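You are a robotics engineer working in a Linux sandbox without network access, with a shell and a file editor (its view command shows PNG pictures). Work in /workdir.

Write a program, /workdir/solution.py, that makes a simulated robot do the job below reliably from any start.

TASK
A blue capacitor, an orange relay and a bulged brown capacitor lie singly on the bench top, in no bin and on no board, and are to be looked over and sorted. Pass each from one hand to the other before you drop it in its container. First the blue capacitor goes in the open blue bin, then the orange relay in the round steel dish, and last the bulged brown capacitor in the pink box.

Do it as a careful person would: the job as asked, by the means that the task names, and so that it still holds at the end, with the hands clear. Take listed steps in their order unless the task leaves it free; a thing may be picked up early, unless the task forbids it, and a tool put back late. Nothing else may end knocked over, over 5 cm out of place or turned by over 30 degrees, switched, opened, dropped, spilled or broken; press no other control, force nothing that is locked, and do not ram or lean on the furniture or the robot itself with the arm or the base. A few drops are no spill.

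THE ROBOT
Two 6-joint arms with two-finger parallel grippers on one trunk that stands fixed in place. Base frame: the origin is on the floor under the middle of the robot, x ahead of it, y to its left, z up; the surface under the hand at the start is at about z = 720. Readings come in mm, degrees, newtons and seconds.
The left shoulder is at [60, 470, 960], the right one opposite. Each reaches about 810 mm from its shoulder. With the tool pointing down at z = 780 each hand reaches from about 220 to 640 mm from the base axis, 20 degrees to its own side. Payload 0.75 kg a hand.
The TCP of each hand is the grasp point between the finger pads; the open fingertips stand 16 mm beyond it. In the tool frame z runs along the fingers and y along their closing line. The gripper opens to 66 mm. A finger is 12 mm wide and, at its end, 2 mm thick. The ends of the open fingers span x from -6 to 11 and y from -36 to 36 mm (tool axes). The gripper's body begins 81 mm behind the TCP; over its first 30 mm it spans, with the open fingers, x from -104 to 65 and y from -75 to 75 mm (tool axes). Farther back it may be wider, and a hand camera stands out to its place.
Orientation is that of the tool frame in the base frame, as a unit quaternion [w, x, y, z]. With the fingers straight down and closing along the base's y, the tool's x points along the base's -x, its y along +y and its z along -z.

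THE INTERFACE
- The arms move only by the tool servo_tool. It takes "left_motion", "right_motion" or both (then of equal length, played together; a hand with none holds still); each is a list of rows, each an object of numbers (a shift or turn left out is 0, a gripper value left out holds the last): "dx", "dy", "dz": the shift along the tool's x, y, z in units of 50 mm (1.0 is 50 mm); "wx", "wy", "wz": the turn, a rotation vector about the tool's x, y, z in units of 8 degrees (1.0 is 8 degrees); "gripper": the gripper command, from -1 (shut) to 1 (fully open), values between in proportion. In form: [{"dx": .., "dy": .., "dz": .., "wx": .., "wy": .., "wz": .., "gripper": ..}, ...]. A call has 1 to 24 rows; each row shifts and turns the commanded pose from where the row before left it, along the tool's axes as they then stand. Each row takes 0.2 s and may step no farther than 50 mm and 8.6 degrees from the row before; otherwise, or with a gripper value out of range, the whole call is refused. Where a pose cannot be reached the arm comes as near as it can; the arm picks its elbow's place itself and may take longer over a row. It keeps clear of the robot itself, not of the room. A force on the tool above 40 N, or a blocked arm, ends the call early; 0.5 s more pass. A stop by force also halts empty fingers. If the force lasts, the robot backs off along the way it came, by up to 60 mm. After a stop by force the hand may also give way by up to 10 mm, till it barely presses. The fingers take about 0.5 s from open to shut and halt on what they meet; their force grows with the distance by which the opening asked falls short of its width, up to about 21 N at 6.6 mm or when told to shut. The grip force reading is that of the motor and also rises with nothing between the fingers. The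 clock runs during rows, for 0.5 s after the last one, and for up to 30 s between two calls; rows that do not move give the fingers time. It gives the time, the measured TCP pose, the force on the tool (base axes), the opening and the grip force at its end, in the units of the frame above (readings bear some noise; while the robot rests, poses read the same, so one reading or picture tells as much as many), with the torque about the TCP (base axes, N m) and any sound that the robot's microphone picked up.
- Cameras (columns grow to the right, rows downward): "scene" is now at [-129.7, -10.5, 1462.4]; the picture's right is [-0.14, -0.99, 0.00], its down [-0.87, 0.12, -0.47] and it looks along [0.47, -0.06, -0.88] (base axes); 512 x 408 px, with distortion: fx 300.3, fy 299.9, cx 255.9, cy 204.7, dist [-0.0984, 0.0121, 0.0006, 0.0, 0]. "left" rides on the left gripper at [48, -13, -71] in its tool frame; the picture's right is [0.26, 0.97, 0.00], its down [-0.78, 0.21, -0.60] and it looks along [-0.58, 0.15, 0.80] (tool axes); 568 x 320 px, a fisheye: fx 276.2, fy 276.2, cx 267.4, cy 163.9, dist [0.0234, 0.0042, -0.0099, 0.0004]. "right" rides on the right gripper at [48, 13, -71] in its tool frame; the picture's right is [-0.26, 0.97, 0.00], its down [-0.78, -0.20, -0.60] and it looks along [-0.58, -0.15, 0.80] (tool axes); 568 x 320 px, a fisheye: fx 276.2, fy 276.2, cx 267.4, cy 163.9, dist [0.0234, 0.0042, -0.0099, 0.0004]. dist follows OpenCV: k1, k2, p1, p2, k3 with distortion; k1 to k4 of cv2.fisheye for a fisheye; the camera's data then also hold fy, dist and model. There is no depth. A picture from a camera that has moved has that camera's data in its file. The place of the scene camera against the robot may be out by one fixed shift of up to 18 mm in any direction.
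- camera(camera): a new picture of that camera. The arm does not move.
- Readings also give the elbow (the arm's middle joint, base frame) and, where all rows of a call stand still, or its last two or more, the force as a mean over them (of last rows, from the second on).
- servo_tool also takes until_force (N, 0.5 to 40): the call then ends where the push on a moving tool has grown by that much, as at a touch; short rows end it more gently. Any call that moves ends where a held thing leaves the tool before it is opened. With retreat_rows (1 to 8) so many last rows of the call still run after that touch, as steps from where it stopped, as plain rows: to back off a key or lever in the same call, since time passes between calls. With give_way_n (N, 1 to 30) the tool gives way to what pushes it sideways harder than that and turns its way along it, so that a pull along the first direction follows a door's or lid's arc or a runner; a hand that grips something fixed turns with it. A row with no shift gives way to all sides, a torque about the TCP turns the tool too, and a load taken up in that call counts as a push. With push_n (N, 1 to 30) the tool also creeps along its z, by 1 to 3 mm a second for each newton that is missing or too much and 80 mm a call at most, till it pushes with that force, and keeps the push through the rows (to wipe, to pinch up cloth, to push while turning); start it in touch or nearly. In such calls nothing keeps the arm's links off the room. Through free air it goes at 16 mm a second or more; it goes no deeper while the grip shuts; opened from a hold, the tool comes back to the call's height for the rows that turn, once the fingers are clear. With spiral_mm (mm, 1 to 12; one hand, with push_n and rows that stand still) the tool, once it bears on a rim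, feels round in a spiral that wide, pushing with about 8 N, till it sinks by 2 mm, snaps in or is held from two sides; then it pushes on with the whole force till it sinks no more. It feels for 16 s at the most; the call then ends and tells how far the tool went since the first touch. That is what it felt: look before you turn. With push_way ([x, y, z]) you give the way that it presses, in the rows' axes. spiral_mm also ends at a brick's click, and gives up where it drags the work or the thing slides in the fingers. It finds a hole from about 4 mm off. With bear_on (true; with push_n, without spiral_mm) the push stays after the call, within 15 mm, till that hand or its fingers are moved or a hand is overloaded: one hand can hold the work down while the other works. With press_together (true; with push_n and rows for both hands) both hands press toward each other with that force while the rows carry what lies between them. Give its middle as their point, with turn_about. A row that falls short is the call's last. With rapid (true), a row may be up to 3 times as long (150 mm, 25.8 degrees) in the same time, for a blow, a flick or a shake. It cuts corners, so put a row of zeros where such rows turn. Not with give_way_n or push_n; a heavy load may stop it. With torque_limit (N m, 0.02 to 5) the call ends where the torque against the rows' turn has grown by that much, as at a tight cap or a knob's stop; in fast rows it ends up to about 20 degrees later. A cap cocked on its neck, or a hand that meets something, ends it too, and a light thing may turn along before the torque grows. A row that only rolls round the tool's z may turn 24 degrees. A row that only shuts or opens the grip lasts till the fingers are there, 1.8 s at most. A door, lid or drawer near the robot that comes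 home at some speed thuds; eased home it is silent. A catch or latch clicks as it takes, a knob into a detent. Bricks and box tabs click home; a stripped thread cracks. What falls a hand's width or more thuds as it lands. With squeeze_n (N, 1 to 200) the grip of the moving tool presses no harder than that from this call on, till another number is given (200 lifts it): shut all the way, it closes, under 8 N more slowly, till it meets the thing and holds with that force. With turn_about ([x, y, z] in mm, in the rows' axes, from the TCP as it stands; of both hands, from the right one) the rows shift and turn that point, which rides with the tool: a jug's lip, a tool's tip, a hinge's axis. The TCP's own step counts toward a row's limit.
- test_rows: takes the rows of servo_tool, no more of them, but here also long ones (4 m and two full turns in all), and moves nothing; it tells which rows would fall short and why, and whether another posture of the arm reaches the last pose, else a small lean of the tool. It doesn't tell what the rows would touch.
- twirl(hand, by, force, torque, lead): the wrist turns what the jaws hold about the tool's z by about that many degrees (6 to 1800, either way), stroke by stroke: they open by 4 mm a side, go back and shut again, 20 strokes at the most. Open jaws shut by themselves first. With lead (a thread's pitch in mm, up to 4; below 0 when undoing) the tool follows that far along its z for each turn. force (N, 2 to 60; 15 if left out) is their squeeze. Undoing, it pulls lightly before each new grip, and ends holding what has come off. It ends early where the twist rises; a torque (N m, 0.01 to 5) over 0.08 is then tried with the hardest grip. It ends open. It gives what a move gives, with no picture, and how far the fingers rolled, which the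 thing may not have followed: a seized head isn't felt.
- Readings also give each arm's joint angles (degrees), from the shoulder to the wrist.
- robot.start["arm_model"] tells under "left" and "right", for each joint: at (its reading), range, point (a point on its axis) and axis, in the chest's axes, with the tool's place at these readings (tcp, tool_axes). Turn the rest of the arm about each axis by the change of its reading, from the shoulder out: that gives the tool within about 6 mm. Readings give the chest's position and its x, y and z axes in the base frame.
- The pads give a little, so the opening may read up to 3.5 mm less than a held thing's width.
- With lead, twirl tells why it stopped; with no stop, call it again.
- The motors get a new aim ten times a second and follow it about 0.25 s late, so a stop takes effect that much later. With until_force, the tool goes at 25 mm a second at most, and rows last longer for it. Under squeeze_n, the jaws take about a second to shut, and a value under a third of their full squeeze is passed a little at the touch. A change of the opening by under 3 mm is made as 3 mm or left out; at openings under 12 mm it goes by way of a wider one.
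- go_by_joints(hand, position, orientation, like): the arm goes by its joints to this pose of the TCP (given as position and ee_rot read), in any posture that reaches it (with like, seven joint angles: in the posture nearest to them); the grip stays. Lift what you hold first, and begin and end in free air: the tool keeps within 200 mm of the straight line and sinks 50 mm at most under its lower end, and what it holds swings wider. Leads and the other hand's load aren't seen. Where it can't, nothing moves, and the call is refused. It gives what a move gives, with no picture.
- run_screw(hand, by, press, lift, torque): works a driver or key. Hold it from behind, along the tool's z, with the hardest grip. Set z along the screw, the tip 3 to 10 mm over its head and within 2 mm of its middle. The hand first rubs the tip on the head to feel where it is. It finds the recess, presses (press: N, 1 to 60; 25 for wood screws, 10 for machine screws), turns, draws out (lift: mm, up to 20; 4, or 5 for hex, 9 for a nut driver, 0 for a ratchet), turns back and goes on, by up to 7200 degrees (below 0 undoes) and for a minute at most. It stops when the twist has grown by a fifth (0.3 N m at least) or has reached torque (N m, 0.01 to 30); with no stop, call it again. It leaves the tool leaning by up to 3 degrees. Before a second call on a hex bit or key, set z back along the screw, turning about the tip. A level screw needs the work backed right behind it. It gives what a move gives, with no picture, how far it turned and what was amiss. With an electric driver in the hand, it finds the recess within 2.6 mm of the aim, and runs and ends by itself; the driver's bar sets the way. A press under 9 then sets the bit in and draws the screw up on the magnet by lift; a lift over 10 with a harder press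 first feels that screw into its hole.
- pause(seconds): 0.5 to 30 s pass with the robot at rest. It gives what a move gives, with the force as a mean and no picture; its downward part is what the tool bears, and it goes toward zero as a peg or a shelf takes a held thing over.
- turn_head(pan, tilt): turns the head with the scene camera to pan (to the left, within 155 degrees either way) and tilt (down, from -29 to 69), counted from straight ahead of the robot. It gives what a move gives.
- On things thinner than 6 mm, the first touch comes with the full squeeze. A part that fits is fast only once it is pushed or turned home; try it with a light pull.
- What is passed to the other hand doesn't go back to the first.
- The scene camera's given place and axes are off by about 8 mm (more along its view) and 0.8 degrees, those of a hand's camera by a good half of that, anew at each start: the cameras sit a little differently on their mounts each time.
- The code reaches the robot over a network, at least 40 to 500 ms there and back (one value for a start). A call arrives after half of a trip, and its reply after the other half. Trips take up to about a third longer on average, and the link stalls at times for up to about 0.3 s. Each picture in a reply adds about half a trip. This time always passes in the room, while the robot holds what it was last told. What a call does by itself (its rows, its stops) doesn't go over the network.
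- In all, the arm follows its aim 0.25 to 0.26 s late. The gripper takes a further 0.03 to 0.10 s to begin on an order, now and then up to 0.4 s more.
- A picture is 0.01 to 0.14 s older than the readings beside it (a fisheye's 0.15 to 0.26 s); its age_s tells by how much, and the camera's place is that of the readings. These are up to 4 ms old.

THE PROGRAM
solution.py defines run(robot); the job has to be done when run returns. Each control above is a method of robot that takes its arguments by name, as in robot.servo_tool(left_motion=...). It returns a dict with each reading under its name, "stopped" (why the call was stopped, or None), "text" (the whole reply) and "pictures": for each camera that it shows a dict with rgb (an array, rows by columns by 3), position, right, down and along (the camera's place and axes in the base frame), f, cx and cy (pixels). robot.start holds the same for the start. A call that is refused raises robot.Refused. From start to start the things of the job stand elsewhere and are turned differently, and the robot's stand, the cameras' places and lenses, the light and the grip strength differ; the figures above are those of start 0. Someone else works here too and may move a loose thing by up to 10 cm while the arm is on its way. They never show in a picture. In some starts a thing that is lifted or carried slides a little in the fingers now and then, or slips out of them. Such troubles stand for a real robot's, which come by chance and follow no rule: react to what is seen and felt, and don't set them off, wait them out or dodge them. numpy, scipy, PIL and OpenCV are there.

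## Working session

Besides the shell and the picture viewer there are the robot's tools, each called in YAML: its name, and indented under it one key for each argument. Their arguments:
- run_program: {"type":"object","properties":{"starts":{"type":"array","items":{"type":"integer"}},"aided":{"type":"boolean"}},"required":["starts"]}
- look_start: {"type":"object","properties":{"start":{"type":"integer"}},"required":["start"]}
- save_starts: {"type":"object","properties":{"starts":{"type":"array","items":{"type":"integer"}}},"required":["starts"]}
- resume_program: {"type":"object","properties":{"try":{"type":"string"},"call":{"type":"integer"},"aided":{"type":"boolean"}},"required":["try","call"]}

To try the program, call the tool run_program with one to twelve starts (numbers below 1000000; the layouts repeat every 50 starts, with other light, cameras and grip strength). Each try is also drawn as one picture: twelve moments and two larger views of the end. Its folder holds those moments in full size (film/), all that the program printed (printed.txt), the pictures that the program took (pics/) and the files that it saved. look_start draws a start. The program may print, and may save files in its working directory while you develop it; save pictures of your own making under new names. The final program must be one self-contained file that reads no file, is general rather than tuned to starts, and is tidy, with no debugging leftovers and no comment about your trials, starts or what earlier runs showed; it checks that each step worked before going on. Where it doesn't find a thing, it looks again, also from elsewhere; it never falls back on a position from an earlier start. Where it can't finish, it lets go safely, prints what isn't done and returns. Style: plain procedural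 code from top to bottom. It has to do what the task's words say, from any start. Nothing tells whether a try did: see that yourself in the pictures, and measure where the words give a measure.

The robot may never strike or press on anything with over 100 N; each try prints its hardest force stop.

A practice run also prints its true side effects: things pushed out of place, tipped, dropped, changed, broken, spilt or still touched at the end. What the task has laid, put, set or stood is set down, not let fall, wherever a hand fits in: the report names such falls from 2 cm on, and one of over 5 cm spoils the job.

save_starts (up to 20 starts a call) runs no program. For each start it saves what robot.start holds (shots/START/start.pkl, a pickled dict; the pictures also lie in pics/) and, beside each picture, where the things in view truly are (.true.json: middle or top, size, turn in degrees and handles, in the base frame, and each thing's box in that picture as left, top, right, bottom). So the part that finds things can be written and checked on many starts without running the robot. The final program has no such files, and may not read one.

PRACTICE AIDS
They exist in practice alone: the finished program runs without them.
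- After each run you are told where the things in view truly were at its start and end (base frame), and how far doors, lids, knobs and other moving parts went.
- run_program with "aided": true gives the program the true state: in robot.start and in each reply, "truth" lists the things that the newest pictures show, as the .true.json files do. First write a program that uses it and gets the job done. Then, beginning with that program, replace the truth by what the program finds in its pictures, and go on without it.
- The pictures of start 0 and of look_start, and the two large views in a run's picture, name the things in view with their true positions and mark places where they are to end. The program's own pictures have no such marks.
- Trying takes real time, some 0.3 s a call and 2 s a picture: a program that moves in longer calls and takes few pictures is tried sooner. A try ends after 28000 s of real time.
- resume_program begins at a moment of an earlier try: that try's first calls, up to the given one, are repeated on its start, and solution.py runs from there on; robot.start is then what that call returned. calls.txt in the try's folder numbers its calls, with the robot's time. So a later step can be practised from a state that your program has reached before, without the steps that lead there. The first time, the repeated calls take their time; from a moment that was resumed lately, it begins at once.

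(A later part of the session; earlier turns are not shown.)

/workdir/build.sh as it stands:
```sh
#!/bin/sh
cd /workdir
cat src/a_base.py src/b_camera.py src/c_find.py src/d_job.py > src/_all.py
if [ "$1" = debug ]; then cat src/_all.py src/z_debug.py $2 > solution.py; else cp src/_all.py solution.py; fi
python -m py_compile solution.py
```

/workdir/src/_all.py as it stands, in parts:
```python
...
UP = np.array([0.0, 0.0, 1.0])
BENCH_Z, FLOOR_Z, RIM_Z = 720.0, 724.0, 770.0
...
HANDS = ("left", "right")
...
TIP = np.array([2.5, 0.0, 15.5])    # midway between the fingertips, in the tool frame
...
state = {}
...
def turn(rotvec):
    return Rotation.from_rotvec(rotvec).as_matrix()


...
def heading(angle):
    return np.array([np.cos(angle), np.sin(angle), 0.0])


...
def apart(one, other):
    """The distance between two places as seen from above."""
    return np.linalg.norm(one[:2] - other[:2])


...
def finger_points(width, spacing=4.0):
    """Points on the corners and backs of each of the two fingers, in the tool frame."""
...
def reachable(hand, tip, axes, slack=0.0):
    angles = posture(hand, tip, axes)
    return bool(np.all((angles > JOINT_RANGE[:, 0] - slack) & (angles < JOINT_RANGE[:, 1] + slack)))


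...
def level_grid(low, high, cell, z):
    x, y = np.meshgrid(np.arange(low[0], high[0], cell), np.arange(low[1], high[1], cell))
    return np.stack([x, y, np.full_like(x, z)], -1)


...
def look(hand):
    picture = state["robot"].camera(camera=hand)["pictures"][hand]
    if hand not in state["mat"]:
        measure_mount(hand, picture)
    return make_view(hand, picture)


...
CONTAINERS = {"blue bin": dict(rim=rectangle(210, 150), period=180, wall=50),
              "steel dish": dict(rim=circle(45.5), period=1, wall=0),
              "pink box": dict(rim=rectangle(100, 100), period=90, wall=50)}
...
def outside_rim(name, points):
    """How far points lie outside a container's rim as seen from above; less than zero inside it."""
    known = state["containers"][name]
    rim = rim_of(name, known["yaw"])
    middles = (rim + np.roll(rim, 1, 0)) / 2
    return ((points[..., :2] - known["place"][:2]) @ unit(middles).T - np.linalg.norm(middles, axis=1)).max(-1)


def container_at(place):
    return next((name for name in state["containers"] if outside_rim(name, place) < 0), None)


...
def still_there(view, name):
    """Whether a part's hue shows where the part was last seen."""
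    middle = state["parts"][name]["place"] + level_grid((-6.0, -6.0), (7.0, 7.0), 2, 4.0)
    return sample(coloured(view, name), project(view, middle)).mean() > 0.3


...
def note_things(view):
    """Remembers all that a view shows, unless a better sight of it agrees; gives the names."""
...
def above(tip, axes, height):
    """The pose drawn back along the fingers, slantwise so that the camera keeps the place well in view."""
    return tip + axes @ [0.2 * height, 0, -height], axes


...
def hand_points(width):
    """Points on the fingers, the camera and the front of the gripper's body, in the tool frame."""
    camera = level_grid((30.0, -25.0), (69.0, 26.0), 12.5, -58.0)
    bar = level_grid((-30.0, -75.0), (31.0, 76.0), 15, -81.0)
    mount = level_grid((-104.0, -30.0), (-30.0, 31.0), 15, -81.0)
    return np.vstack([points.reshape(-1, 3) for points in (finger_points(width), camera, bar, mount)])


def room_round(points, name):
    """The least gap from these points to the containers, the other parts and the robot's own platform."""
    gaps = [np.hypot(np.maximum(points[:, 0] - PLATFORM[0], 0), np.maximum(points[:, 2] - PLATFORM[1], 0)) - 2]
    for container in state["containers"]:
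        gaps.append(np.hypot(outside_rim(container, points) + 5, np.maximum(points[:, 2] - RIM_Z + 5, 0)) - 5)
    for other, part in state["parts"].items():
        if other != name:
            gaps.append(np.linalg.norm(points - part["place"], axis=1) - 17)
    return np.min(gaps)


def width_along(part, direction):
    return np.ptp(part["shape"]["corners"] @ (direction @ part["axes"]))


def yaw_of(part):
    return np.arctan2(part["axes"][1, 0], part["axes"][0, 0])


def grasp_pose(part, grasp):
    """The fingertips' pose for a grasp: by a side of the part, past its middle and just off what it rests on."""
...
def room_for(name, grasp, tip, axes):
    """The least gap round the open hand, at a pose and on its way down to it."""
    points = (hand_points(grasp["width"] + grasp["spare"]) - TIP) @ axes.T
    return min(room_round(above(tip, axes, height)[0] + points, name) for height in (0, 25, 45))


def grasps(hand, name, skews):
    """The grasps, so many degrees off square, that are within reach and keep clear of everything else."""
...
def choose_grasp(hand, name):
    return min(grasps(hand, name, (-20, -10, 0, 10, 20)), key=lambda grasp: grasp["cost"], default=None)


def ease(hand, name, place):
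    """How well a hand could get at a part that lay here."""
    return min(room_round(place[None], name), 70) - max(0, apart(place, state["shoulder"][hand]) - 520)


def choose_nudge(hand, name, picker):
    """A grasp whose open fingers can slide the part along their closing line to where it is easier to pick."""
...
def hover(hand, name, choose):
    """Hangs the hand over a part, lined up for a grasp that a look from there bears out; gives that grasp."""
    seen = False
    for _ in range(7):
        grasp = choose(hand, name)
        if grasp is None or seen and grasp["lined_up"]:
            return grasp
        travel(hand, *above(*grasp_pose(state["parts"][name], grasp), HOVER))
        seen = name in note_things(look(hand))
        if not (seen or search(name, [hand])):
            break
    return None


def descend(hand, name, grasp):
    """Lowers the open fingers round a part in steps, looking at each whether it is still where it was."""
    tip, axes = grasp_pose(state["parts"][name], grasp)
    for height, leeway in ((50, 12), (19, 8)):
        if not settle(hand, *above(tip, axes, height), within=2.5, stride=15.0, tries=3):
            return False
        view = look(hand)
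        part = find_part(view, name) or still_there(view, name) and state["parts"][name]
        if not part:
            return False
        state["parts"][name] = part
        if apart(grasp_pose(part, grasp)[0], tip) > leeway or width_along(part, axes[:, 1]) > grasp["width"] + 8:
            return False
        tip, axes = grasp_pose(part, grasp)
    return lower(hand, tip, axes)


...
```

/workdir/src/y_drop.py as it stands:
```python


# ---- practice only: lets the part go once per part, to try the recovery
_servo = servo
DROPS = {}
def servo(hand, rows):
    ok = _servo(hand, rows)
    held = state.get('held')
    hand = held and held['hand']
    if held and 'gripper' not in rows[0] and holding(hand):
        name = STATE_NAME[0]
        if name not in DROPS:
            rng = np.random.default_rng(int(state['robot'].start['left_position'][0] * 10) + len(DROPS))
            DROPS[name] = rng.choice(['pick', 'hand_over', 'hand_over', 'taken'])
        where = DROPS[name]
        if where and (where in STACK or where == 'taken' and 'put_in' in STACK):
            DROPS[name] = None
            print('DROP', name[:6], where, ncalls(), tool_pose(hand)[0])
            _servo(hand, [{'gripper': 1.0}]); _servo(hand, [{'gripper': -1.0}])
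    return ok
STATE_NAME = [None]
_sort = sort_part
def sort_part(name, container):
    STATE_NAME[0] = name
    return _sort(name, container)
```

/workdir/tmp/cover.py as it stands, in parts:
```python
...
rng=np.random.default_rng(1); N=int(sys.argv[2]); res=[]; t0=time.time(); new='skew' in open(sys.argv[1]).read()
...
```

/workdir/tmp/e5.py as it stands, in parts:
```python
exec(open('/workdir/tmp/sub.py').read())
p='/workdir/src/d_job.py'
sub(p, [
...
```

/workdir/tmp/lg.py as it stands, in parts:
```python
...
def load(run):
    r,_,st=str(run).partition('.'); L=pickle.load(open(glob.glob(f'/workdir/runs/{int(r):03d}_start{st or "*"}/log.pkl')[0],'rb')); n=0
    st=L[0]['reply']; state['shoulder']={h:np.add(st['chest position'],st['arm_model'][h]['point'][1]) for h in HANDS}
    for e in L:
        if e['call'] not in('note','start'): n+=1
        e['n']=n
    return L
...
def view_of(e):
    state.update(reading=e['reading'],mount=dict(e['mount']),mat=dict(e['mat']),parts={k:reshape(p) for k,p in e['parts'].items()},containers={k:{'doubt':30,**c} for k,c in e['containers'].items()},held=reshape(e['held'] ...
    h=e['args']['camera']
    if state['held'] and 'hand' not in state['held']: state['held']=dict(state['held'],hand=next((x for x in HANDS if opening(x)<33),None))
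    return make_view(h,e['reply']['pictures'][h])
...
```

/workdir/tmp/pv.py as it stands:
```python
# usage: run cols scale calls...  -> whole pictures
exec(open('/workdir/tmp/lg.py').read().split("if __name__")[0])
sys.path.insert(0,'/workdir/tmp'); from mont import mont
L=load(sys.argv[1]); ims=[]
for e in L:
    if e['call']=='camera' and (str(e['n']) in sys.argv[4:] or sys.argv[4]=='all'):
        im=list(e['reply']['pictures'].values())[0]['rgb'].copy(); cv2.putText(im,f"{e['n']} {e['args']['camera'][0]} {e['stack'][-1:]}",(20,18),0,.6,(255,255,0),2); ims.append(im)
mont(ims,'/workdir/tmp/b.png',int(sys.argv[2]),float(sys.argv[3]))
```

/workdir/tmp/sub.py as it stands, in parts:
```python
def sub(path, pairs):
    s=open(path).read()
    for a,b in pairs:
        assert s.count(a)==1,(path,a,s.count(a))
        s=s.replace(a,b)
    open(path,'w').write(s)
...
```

View /workdir/tmp/b.png

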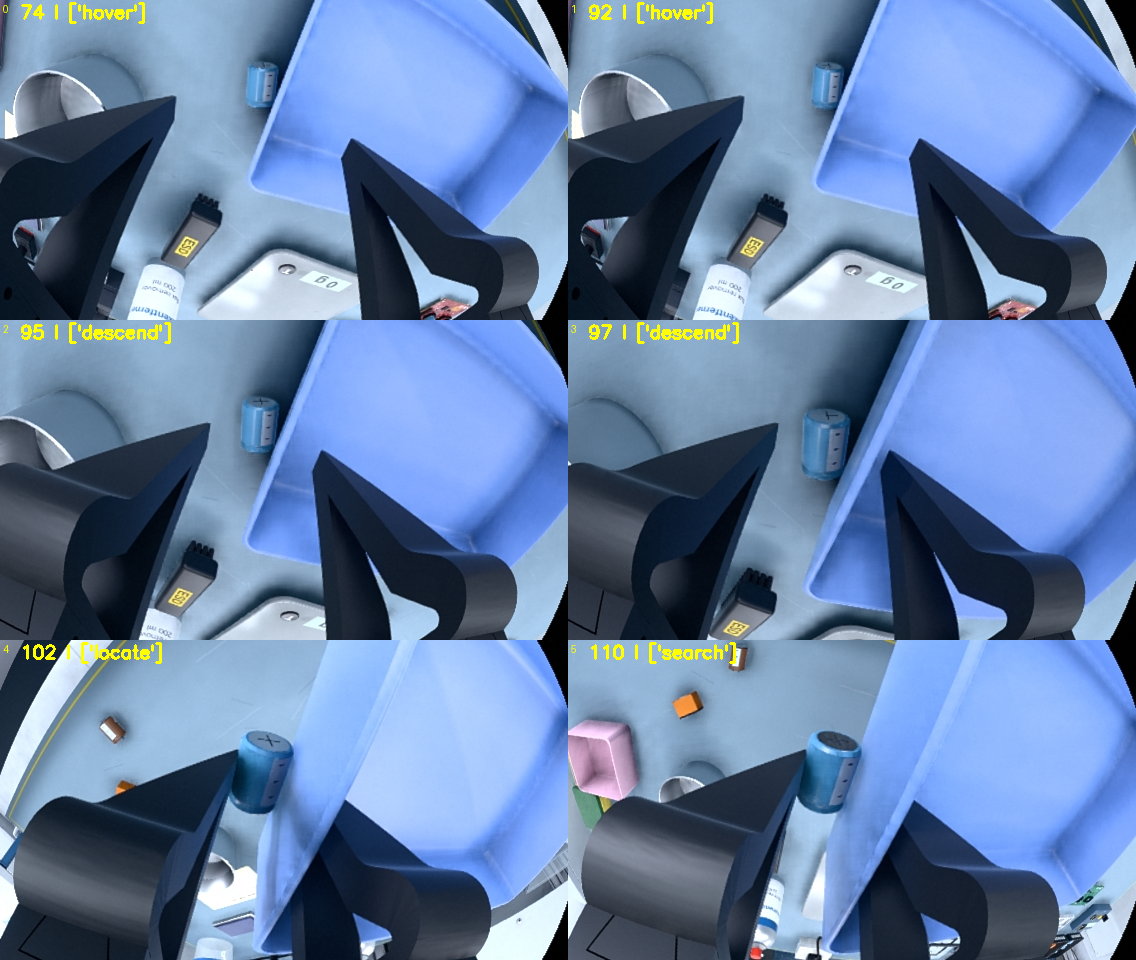

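```bash
cd /workdir && cat tmp/cover.py; cat tmp/sub.py; python tmp/lg.py 25.74 60 140 find_part choose_grasp hover choose_nudge pick | cut -c1-120 | head -120
```

```text
import sys,json,glob,pickle,time,re
exec(open(sys.argv[1]).read())
st=pickle.load(open(glob.glob('/workdir/runs/023_start62/log.pkl')[0],'rb'))[0]['reply']
state.update(reading=st,shoulder={h:np.add(st['chest position'],st['arm_model'][h]['point'][1]) for h in HANDS})
names={'blue parts bin':'blue bin','steel dish':'steel dish','pink antistatic box':'pink box','blue capacitor':'blue capacitor','orange relay':'orange relay','bulged brown capacitor':'brown capacitor'}
lay=[]
for d in sorted(glob.glob('/workdir/shots/*')):
    T={}
    for f in glob.glob(d+'/**/*.true.json',recursive=True):
        j=json.load(open(f)); j=j if isinstance(j,list) else j.get('things',j.get('truth'))
        for t in j:
            if t['name'] in names and 'centre' in t and t['centre'][1]<400: T[names[t['name']]]=t
    if len(T)==6: lay.append(T)
rng=np.random.default_rng(1); N=int(sys.argv[2]); res=[]; t0=time.time(); new='skew' in open(sys.argv[1]).read()
while len(res)<N:
    T=lay[rng.integers(len(lay))]; k=rng.integers(3); name,cont=JOBS[k]
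    state['containers']={n:dict(place=np.r_[T[n]['centre'][:2],RIM_Z],yaw=np.radians(T[n]['yaw']+(90 if n=='blue bin' and T[n]['size'][0]<T[n]['size'][1] else 0))) for n in CONTAINERS}
    state['parts']={n:dict(place=np.array(T[n]['centre'],float),shape=PARTS[n]['rests'][0],axes=np.eye(3)) for n,_ in JOBS[k:]}
    part=state['parts'][name]; part['place']=part['place']+rng.uniform(30,150)*heading(rng.uniform(0,7)); part['axes']=turn(rng.uniform(0,7)*UP)
    if part["place"][0]<192 or container_at(part['place']) or room_round(part['place'][None],name)<9: continue
    taker=min(HANDS,key=lambda h:apart(state['containers'][cont]['place'],state['shoulder'][h])); giver=OTHER[taker]
    p0=part['place'].copy(); r0=room_round(p0[None],name); out='X'
    for n in range(4):
        if choose_grasp(giver,name): out=str(n); break
        g=(choose_nudge(taker,name,giver) or choose_nudge(giver,name,giver)) if new else choose_nudge(taker,name)
        if not g: out='X%d'%n; break
        part['place']=part['place']+g['way']
    res.append(out)
    if out[0]=='X' and len(sys.argv)>3: print(out,name[:6],giver[0],p0[:2].round(),'room %.0f'%r0,'d %.0f'%apart(p0,state['shoulder'][giver]),'yaw %.0f'%np.degrees(yaw_of(part)))
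print(len(lay),{k:res.count(k) for k in sorted(set(res))},'%.2f s each'%((time.time()-t0)/N))
def sub(path, pairs):
    s=open(path).read()
    for a,b in pairs:
        assert s.count(a)==1,(path,a,s.count(a))
        s=s.replace(a,b)
    open(path,'w').write(s)
def between(path,a,b,new):
    s=open(path).read(); i=s.index(a); j=s.index(b,i); open(path,'w').write(s[:i]+new+s[j:])
60 l 2 [339.4  75.9 850.2] o66.0 [-2  4 -8] ['reach_in', 'settle'] 
61 look left ['reach_in']
      find_held ['blue capacitor'] [341.7  54.2 851.7] y-11 [28 18 18] s0.95 m0.3 L0.00
62 l 4 [342.6  42.9 848.9] o66.0 [-9  9  6] ['reach_in', 'settle'] 
      reach_in ['left', 'blue capacitor'] [341.7  54.2 851.7] y-11 [28 18 18] s0.95 m0.3 L0.00
63 l grip [344.2  42.9 848.5] o27.3 [-6  8  5] ['sort_part', 'hand_over'] 
64 r grip [374.5  62.9 872.9] o66.0 [-8 -6  6] ['sort_part', 'hand_over'] 
65 r 4 [365.7 -14.9 888. ] o66.0 [ 9 11 -9] ['sort_part', 'hand_over'] 
      hand_over ['right', 'blue capacitor'] True
66 r 18 [ 300.4 -368.4  938.4] o66.0 [12  4  2] ['locate', 'park'] 
67 r 1 [ 300.7 -369.3  938.3] o66.0 [ 0  0 -2] ['locate', 'park'] 
68 l 20 [354.  276.1 883.1] o27.3 [14 -8 -2] ['put_in', 'locate'] 
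69 look left ['locate']
      locate ['blue bin'] True
70 l 5 [347.3 281.3 786.2] o27.3 [ 4 -2  5] ['sort_part', 'put_in'] 
71 look left ['put_in']
72 l 2 [344.9 281.4 787.4] o27.3 [11 -5 -8] ['put_in', 'settle'] 
73 l 8 [343.5 281.3 728.2] o27.2 [-2  2  6] ['release', 'lower'] 
74 l 4 [349.2 279.3 731.5] o27.2 [ 0 -1 -8] ['release', 'lower'] 
75 l 4 [344.9 281.1 728.3] o27.2 [ 4 -4  3] ['release', 'lower'] 
      lower ['left'] True
76 l grip [344.4 281.5 728.1] o35.2 [ 4 -3  4] ['put_in', 'release'] 
77 l 7 [345.8 282.3 826.1] o35.2 [ -4   0 -10] ['put_in', 'release'] 
78 l grip [346.7 282.2 826.8] o66.0 [-3  2 -9] ['put_in', 'release'] 
      release ['left', 'blue capacitor'] True
      put_in ['left', 'blue capacitor', 'blue bin'] True
79 l 2 [329.4 292.  850.9] o66.0 [12 -7 -4] ['sort_part', 'search'] 
80 look left ['search']
      search ['blue capacitor'] True
      sort_part ['blue capacitor', 'blue bin'] True
81 l 6 [300.8 370.5 936.7] o66.0 [12 -6  0] ['locate', 'park'] 
82 l 1 [300.9 370.6 936.6] o66.0 [ 8 -3  0] ['locate', 'park'] 
83 r 11 [441.5 -61.6 878.9] o66.0 [-19 -22  -4] ['sort_part', 'locate'] 
84 look right ['locate']
      locate ['steel dish'] True
85 r 11 [ 297.6 -371.1  937.7] o66.0 [13  5  0] ['pick', 'park'] 
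86 r 1 [ 297.9 -371.2  938. ] o66.0 [-9 -3 -5] ['pick', 'park'] 
      choose_grasp ['left', 'orange relay'] y17 t0 w15+18 sk0 c-13 
87 l 13 [341.7 -19.2 824.1] o66.0 [-15  25  -1] ['pick', 'hover'] 
88 l 2 [342.4 -21.2 803.1] o66.0 [ 2 -7  4] ['pick', 'hover'] 
89 look left ['hover']
      choose_grasp ['left', 'orange relay'] y30 t-12 w33+18 sk-10 c-13 
      hover ['left', 'orange relay'] y30 t-12 w33+18 sk-10 c-13 
90 l grip [341.4 -20.8 800.7] o51.0 [-4  8  3] ['sort_part', 'pick'] 
91 l 4 [351.3 -20.8 770.3] o51.0 [ 4 -6  4] ['descend', 'settle'] 
92 look left ['descend']
93 l 4 [360.3 -14.3 738.4] o51.0 [-2  4  3] ['descend', 'settle'] 
94 l 2 [362.6 -16.8 739.9] o51.0 [-10  18   3] ['descend', 'settle'] 
95 look left ['descend']
96 l 3 [369.1 -19.2 730.1] o51.0 [-13  23   5] ['descend', 'lower'] 
97 l 3 [367.8 -13.1 725.4] o51.0 [ 4 -6  2] ['descend', 'lower'] 
      lower ['left'] True
      descend ['left', 'orange relay'] True
98 l grip [367.9 -12.5 724.9] o28.2 [  3 -11   4] ['sort_part', 'pick'] 
99 l 8 [348.5 -18.2 820.1] o27.9 [-2  5 -8] ['sort_part', 'pick'] 
      pick ['left', 'orange relay'] y30 t-12 w33+18 sk-10 c-13 
100 r 21 [ 355.2 -166.7  941.5] o66.0 [ 3 -1  5] ['sort_part', 'hand_over'] 
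101 l grip [348.1 -20.6 823.4] o66.0 [  7 -16  -4] ['sort_part', 'hand_over'] 
102 l grip [348.6 -20.9 824.6] o0.0 [ 11 -25  -3] ['sort_part', 'hand_over'] 
103 l 24 [353.8 -19.6 897.7] o0.0 [ 10 -10 -10] ['sort_part', 'hand_over'] 
104 l 1 [354.1 -19.3 897.5] o0.0 [ 10  -9 -10] ['sort_part', 'hand_over'] 
      hand_over ['left', 'orange relay'] False
105 l grip [353.9 -19.3 897.3] o65.5 [  9  -8 -10] ['sort_part'] 
106 r 21 [ 299.  -370.   938.5] o66.0 [13  4  3] ['search', 'park'] 
107 r 1 [ 299.8 -369.6  938.4] o66.0 [-2  1 -2] ['search', 'park'] 
108 l 19 [357.    1.2 833.2] o65.5 [ 18 -26  -3] ['sort_part', 'search'] 
109 look left ['search']
110 l 5 [339.7  26.7 943. ] o65.5 [ 12 -21   2] ['sort_part', 'search'] 
111 look left ['search']
112 l 3 [363.9 -10.4 930.9] o65.5 [-17  26  -6] ['sort_part', 'search'] 
113 look left ['search']
114 l 5 [301.2  87.3 938. ] o65.5 [  9 -17   0] ['sort_part', 'search'] 
115 look left ['search']
      search ['orange relay'] True
      choose_grasp ['left', 'orange relay'] y202 t0 w28+18 sk-20 c7 
116 l 17 [342.6  35.8 825. ] o65.5 [-12  18   2] ['pick', 'hover'] 
117 l 2 [342.4  37.5 803. ] o65.5 [ 3 -6  5] ['pick', 'hover'] 
118 look left ['hover']
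119 l 4 [342.3  38.1 821.8] o65.5 [-2  3 -8] ['hover', 'search'] 
120 l 17 [319.4  52.1 844. ] o65.5 [ 13 -18  -3] ['hover', 'search'] 
121 look left ['search']
      search ['orange relay'] True
      choose_grasp ['left', 'orange relay'] y290 t0 w25+18 sk20 c3 
122 l 3 [313.5  48.4 806. ] o65.5 [ 2 -2  6] ['pick', 'hover'] 
123 look left ['hover']
124 l 4 [311.7  48.6 823.1] o65.5 [ 1 -1 -7] ['hover', 'search'] 
125 l 3 [309.4  53.2 844.6] o65.5 [ 10 -18  -3] ['hover', 'search'] 
126 look left ['search']
127 l 5 [293.2  80.4 946.9] o65.5 [  7 -10  -2] ['hover', 'search'] 
128 look left ['search']
129 l 4 [328.1  23.9 942.2] o65.5 [-13  22  -7] ['hover', 'search'] 
130 look left ['search']
131 l 5 [259.2 138.1 947.5] o65.5 [  8 -15   3] ['hover', 'search'] 
132 look left ['search']
133 l 9 [249.3 108.7 935.1] o65.5 [-7 15 -3] ['hover', 'search'] 
134 look left ['search']
      search ['orange relay'] True
      choose_grasp ['left', 'orange relay'] y-88 t0 w28+18 sk20 c1 
135 l 10 [325.5  35.7 823.4] o65.5 [-11  18   1] ['pick', 'hover'] 
136 l 2 [325.4  38.4 802.2] o65.5 [ 3 -5  5] ['pick', 'hover'] 
137 look left ['hover']
      choose_grasp ['left', 'orange relay'] y198 t0 w30+18 sk-10 c7 
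138 l 4 [324.3  39.2 822.2] o65.5 [-3  3 -9] ['pick', 'hover'] 
139 l 14 [335.5  38.2 805.7] o65.5 [-3  4  3] ['pick', 'hover'] 
140 look left ['hover']
```

```bash
cd /workdir && python tmp/pv.py 25.74 2 1.0 109 111 115 118 123 137 && grep -n "relay" runs/025_start74/printed.txt | head
```

```text
(no output)
```

View /workdir/tmp/b.png

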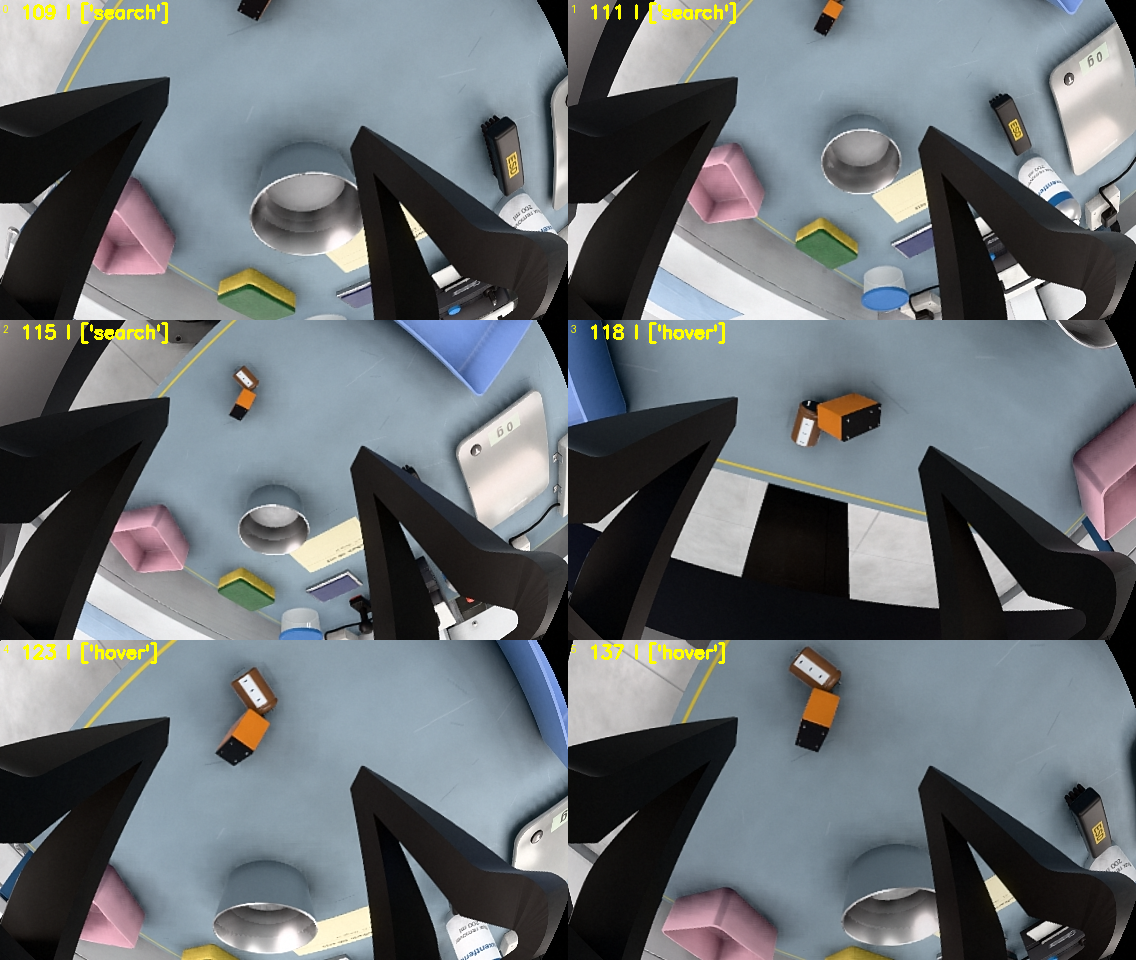

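```bash
cd /workdir && cp src/_all.py tmp/all_before_gap.py && python - <<'E'
exec(open('tmp/sub.py').read())
sub('src/d_job.py',[
('''    """Points on the fingers, the camera and the front of the gripper's body, in the tool frame."""
''','''    """Points on the fingers, between them, on the camera and on the front of the gripper's body, in the tool frame."""
    gap = np.array([level_grid((TIP[0], -width / 2), (TIP[0] + 1, width / 2), 3, z) for z in (TIP[2], -10.0)])
'''),
('''(finger_points(width), camera, bar, mount)])''','''(finger_points(width), gap, camera, bar, mount)])'''),
('''        seen = name in note_things(look(hand))
        if not (seen''','''        view = look(hand)
        seen = name in note_things(view) or still_there(view, name)
        if not (seen'''),
])
E
./build.sh debug src/y_drop.py; python tmp/cover.py src/_all.py 500 v
```

```text
X0 brown  l [223.  70.] room 29 d 432 yaw 26
X0 orange l [239.  22.] room 11 d 482 yaw 12
X0 brown  l [263.  51.] room 21 d 466 yaw 80
30 {'0': 464, '1': 28, '2': 5, 'X0': 3} 0.39 s each
```

```bash
cd /workdir && cat tmp/lg.py | head -40; cat > tmp/g1.py <<'E'
exec(open('/workdir/tmp/lg.py').read().split("if __name__")[0])
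L=load('25.73')
st=L[0]['reply']
state.update(shoulder={h:np.add(st['chest position'],st['arm_model'][h]['point'][1]) for h in HANDS})
e=[e for e in L if e['call']=='camera' and e['n']==95][0]
v=view_of(e)
state['parts']=e['parts']; state['containers']=e['containers']
print(outside_rim('blue bin',state['parts']['blue capacitor']['place']))
g=choose_grasp('left','blue capacitor'); print(g)
print(choose_nudge('right','blue capacitor','left'))
E
python tmp/g1.py
```

```text
import pickle,sys,glob,numpy as np,cv2
exec(open('/workdir/src/_all.py').read()); exec(open('/workdir/tmp/crop.py').read())
np.set_printoptions(precision=1,suppress=True,linewidth=190)
def load(run):
    r,_,st=str(run).partition('.'); L=pickle.load(open(glob.glob(f'/workdir/runs/{int(r):03d}_start{st or "*"}/log.pkl')[0],'rb')); n=0
    st=L[0]['reply']; state['shoulder']={h:np.add(st['chest position'],st['arm_model'][h]['point'][1]) for h in HANDS}
    for e in L:
        if e['call'] not in('note','start'): n+=1
        e['n']=n
    return L
def reshape(p):
    if not p: return p
    return p
def view_of(e):
    state.update(reading=e['reading'],mount=dict(e['mount']),mat=dict(e['mat']),parts={k:reshape(p) for k,p in e['parts'].items()},containers={k:{'doubt':30,**c} for k,c in e['containers'].items()},held=reshape(e['held']),lifted=e.get('lifted',set()),best_match=dict.fromkeys(CONTAINERS,0.5),ruled_out={n:[] for n in CONTAINERS})
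    h=e['args']['camera']
    if state['held'] and 'hand' not in state['held']: state['held']=dict(state['held'],hand=next((x for x in HANDS if opening(x)<33),None))
    return make_view(h,e['reply']['pictures'][h])
def yawof(A): return np.degrees(np.arctan2(A[1,0],A[0,0]))
def fmt(r):
    if isinstance(r,dict):
        if 'doubt' in r: return f"{r['place'][:2]} y{np.degrees(r['yaw']):.0f} {r['score']:.2f} d{r['doubt']:.0f}"
        if 'shape' in r: return f"{r['place']} y{yawof(r['axes']):.0f} {r['shape']['size'].astype(int)} s{r.get('share',0):.2f} m{r.get('misfit',0):.1f} L{r.get('level',0):.2f}"
        if 'spare' in r: return f"y{np.degrees(r.get('yaw',0)):.0f} t{np.degrees(r['tilt']):.0f} w{r['width']:.0f}+{r['spare']} sk{np.degrees(r.get('skew',0)):.0f} c{r['cost']:.0f} {r.get('way','')}"
    return str(r)
def show(L,a,b,only=None):
    for e in L:
        if not a<=e['n']<=b or e['call']=='start': continue
        if e['call']=='note':
            if e['name'] in('move','settle','park') and (e['result'] or e['name']=='park'): continue
            if e['name'] in('find_part','find_container') and (not e['result'] or (only and e['args'][0] not in only)): continue
            print('     ',e['name'],[x for x in e['args'] if isinstance(x,str)],fmt(e['result']))
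        elif e['call']=='camera': print(e['n'],'look',e['args']['camera'],e['stack'][-1:])
        else:
            h=e['args'].get('hand') or list(e['args'])[0].split('_')[0]; state['reading']=e['reply']; rows=e['args'].get(h+'_motion',[{}])
            print(e['n'],h[0],'grip' if 'gripper' in rows[0] else len(rows),tool_pose(h)[0],'o%.1f'%opening(h),np.array(e['reply'][h+'_wrist_force']).round().astype(int),[x for x in e['stack'] if x!='move'][-2:],e['reply']['stopped'] or '')
if __name__=='__main__':
    show(load(sys.argv[1]),int(sys.argv[2]),int(sys.argv[3]),sys.argv[4:] or None)
4.707016946189043
None
None
```

```bash
cd /workdir && cat >> tmp/g1.py <<'E'
name='blue capacitor'; part=state['parts'][name]
print(part['place'],state['containers']['blue bin'])
for h in HANDS:
  for g in grasps(h,name,(-30,-15,0,15,30,44)):
    tip,axes=grasp_pose(part,g)
    print(h,fmt(g),[ (w,round(ease('left',name,part['place']+w*axes[:,1])-ease('left',name,part['place'])),reachable(h,tip+w*axes[:,1],axes),round(min(room_for(name,g,tip+s*w*axes[:,1],axes) for s in (.25,.5,.75,1)))) for w in(-60,-30,30,60)])
E
python tmp/g1.py
```

```text
4.707016946189043
None
None
[360.3  68.3 729. ] {'place': array([308. , 167.9, 770. ]), 'yaw': np.float64(1.8325957145940461), 'score': np.float32(0.45410034), 'doubt': np.float64(24.778006504945)}
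```

```bash
cd /workdir && cat >> tmp/g1.py <<'E'
out=[]
for h in HANDS:
  for q,sk,t in product(range(4),(-30,-15,0,15,30,44),range(-36,37,6)):
    g=dict(yaw=yaw_of(part)+q*np.pi/2,skew=np.radians(sk),tilt=np.radians(t)); tip,axes=grasp_pose(part,g)
    g.update(width=width_along(part,axes[:,1]),spare=11)
    P=hand_points(g['width']+11); pts=(P-TIP)@axes.T
    r=[(room_round(above(tip,axes,hh)[0]+p[None],name),hh,tuple(pp.round())) for hh in (0,25,45) for p,pp in zip(pts,P)] if room_for(name,g,tip,axes)>-4.5 else None
    if r: out.append((round(min(r)[0],1),h,q,sk,t,reachable(h,tip,axes),reachable(h,*above(tip,axes,100)),min(r)[1:]))
for o in sorted(out,reverse=True)[:20]: print(o)
E
python tmp/g1.py | sed 's/np.float64//g'
```

```text
4.707016946189043
None
None
[360.3  68.3 729. ] {'place': array([308. , 167.9, 770. ]), 'yaw': (1.8325957145940461), 'score': np.float32(0.45410034), 'doubt': (24.778006504945)}
((-2.0), 'right', 1, -15, -30, True, True, (0, ((68.0), (-25.0), (-58.0))))
((-2.0), 'left', 1, -15, -30, False, False, (0, ((68.0), (-25.0), (-58.0))))
((-3.2), 'right', 1, -15, -36, True, True, (0, ((55.0), (-25.0), (-58.0))))
((-3.2), 'left', 1, -15, -36, False, False, (0, ((55.0), (-25.0), (-58.0))))
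((-3.3), 'right', 1, -30, -18, True, True, (0, ((-1.0), (22.0), (16.0))))
((-3.3), 'left', 1, -30, -18, True, False, (0, ((-1.0), (22.0), (16.0))))
((-3.5), 'right', 1, -15, -18, True, True, (0, ((-14.0), (39.0), (-20.0))))
((-3.5), 'left', 1, -15, -18, True, False, (0, ((-14.0), (39.0), (-20.0))))
((-3.6), 'right', 1, -30, -12, True, True, (0, ((-1.0), (22.0), (16.0))))
((-3.6), 'left', 1, -30, -12, True, True, (0, ((-1.0), (22.0), (16.0))))
((-3.7), 'right', 1, -15, -24, True, True, (0, ((68.0), (-25.0), (-58.0))))
((-3.7), 'left', 1, -15, -24, True, False, (0, ((68.0), (-25.0), (-58.0))))
((-3.9), 'right', 3, 0, 12, False, False, (25, ((11.0), (20.0), (4.0))))
((-3.9), 'right', 3, -15, 36, True, True, (0, ((-74.0), (15.0), (-81.0))))
((-3.9), 'left', 3, 0, 12, True, True, (25, ((11.0), (20.0), (4.0))))
((-3.9), 'left', 3, -15, 36, False, False, (0, ((-74.0), (15.0), (-81.0))))
((-4.0), 'right', 3, 0, 6, False, False, (25, ((4.0), (22.0), (16.0))))
((-4.0), 'left', 3, 0, 6, True, True, (25, ((4.0), (22.0), (16.0))))
((-4.1), 'right', 3, -15, 30, True, True, (0, ((9.0), (-23.0), (16.0))))
((-4.1), 'right', 3, -15, 18, True, True, (0, ((9.0), (-23.0), (16.0))))
```

```bash
cd /workdir && python - <<'E'
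s=open('tmp/cover.py').read()
s=s.replace('''part['place']=part['place']+rng.uniform(30,150)*heading(rng.uniform(0,7)); part['axes']=turn(rng.uniform(0,7)*UP)
    if part["place"][0]<192 or container_at(part['place']) or room_round(part['place'][None],name)<9: continue''',
'''part['place']=part['place']+rng.uniform(30,150)*heading(rng.uniform(0,7)); part['axes']=turn(rng.uniform(0,7)*UP)
    cs=part['place']+part['shape']['corners']@part['axes'].T
    o=min(outside_rim(c,cs).min()+{'blue bin':5,'pink box':3,'steel dish':1}[c] for c in CONTAINERS)
    if part["place"][0]<192 or container_at(part['place']) or not 0<o<3 or any(apart(part['place'],q['place'])<28 for q in state['parts'].values() if q is not part): continue''')
open('tmp/cover_wall.py','w').write(s)
E
cp src/_all.py tmp/all_gap.py
python - <<'E'
exec(open('/workdir/tmp/sub.py').read())
sub('/workdir/src/d_job.py',[
('''    for container in state["containers"]:
        gaps.append(np.hypot(outside_rim(container, points) + 5, np.maximum(points[:, 2] - RIM_Z + 5, 0)) - 5)
''','''    inset = 5 + 0.1 * np.maximum(RIM_Z - points[:, 2], 0)    # of the middle of a wall, which slopes inward
    for container in state["containers"]:
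        gaps.append(np.hypot(outside_rim(container, points) + inset, np.maximum(points[:, 2] - RIM_Z + 5, 0)) - 5)
''')])
E
./build.sh debug src/y_drop.py; (python tmp/cover_wall.py tmp/all_gap.py 150 > tmp/o1.txt &  python tmp/cover_wall.py src/_all.py 150 v > tmp/o2.txt; wait); cat tmp/o1.txt tmp/o2.txt; python tmp/g1.py | sed 's/np.float64//g' | head -8
```

```text
30 {'0': 126, '1': 9, '2': 5, 'X0': 10} 0.47 s each
X0 blue c r [ 269. -170.] room 16 d 365 yaw -81
X0 brown  l [220.  74.] room 17 d 427 yaw -92
X0 brown  l [250.  88.] room 6 d 427 yaw -48
X0 brown  l [251. 198.] room 12 d 332 yaw -1
X0 brown  l [233. 173.] room 15 d 344 yaw 162
X0 blue c r [ 395. -233.] room 20 d 410 yaw 128
X0 orange l [271.  60.] room 14 d 461 yaw 34
X0 brown  l [205. 161.] room 15 d 342 yaw 95
30 {'0': 129, '1': 8, '2': 5, 'X0': 8} 0.46 s each
4.707016946189043
{'yaw': (5.178768142837386), 'skew': (-0.17453292519943295), 'tilt': (0.3141592653589793), 'width': (30.700153452887434), 'spare': 18, 'lined_up': np.False_, 'cost': (9.483017061576987)}
None
[360.3  68.3 729. ] {'place': array([308. , 167.9, 770. ]), 'yaw': (1.8325957145940461), 'score': np.float32(0.45410034), 'doubt': (24.778006504945)}
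left y297 t18 w32+18 sk-15 c12  [(-60, -3, True, -4), (-30, -2, True, -3), (30, 2, True, -1), (60, -5, False, 0)]
left y297 t18 w32+11 sk-15 c15  [(-60, -3, True, -4), (-30, -2, True, -3), (30, 2, True, -1), (60, -5, False, 0)]
right y297 t18 w32+18 sk-15 c13  [(-60, -3, True, -4), (-30, -2, True, -3), (30, 2, False, -1), (60, -5, False, 0)]
right y297 t18 w32+11 sk-15 c16  [(-60, -3, True, -4), (-30, -2, True, -3), (30, 2, False, -1), (60, -5, False, 0)]
```

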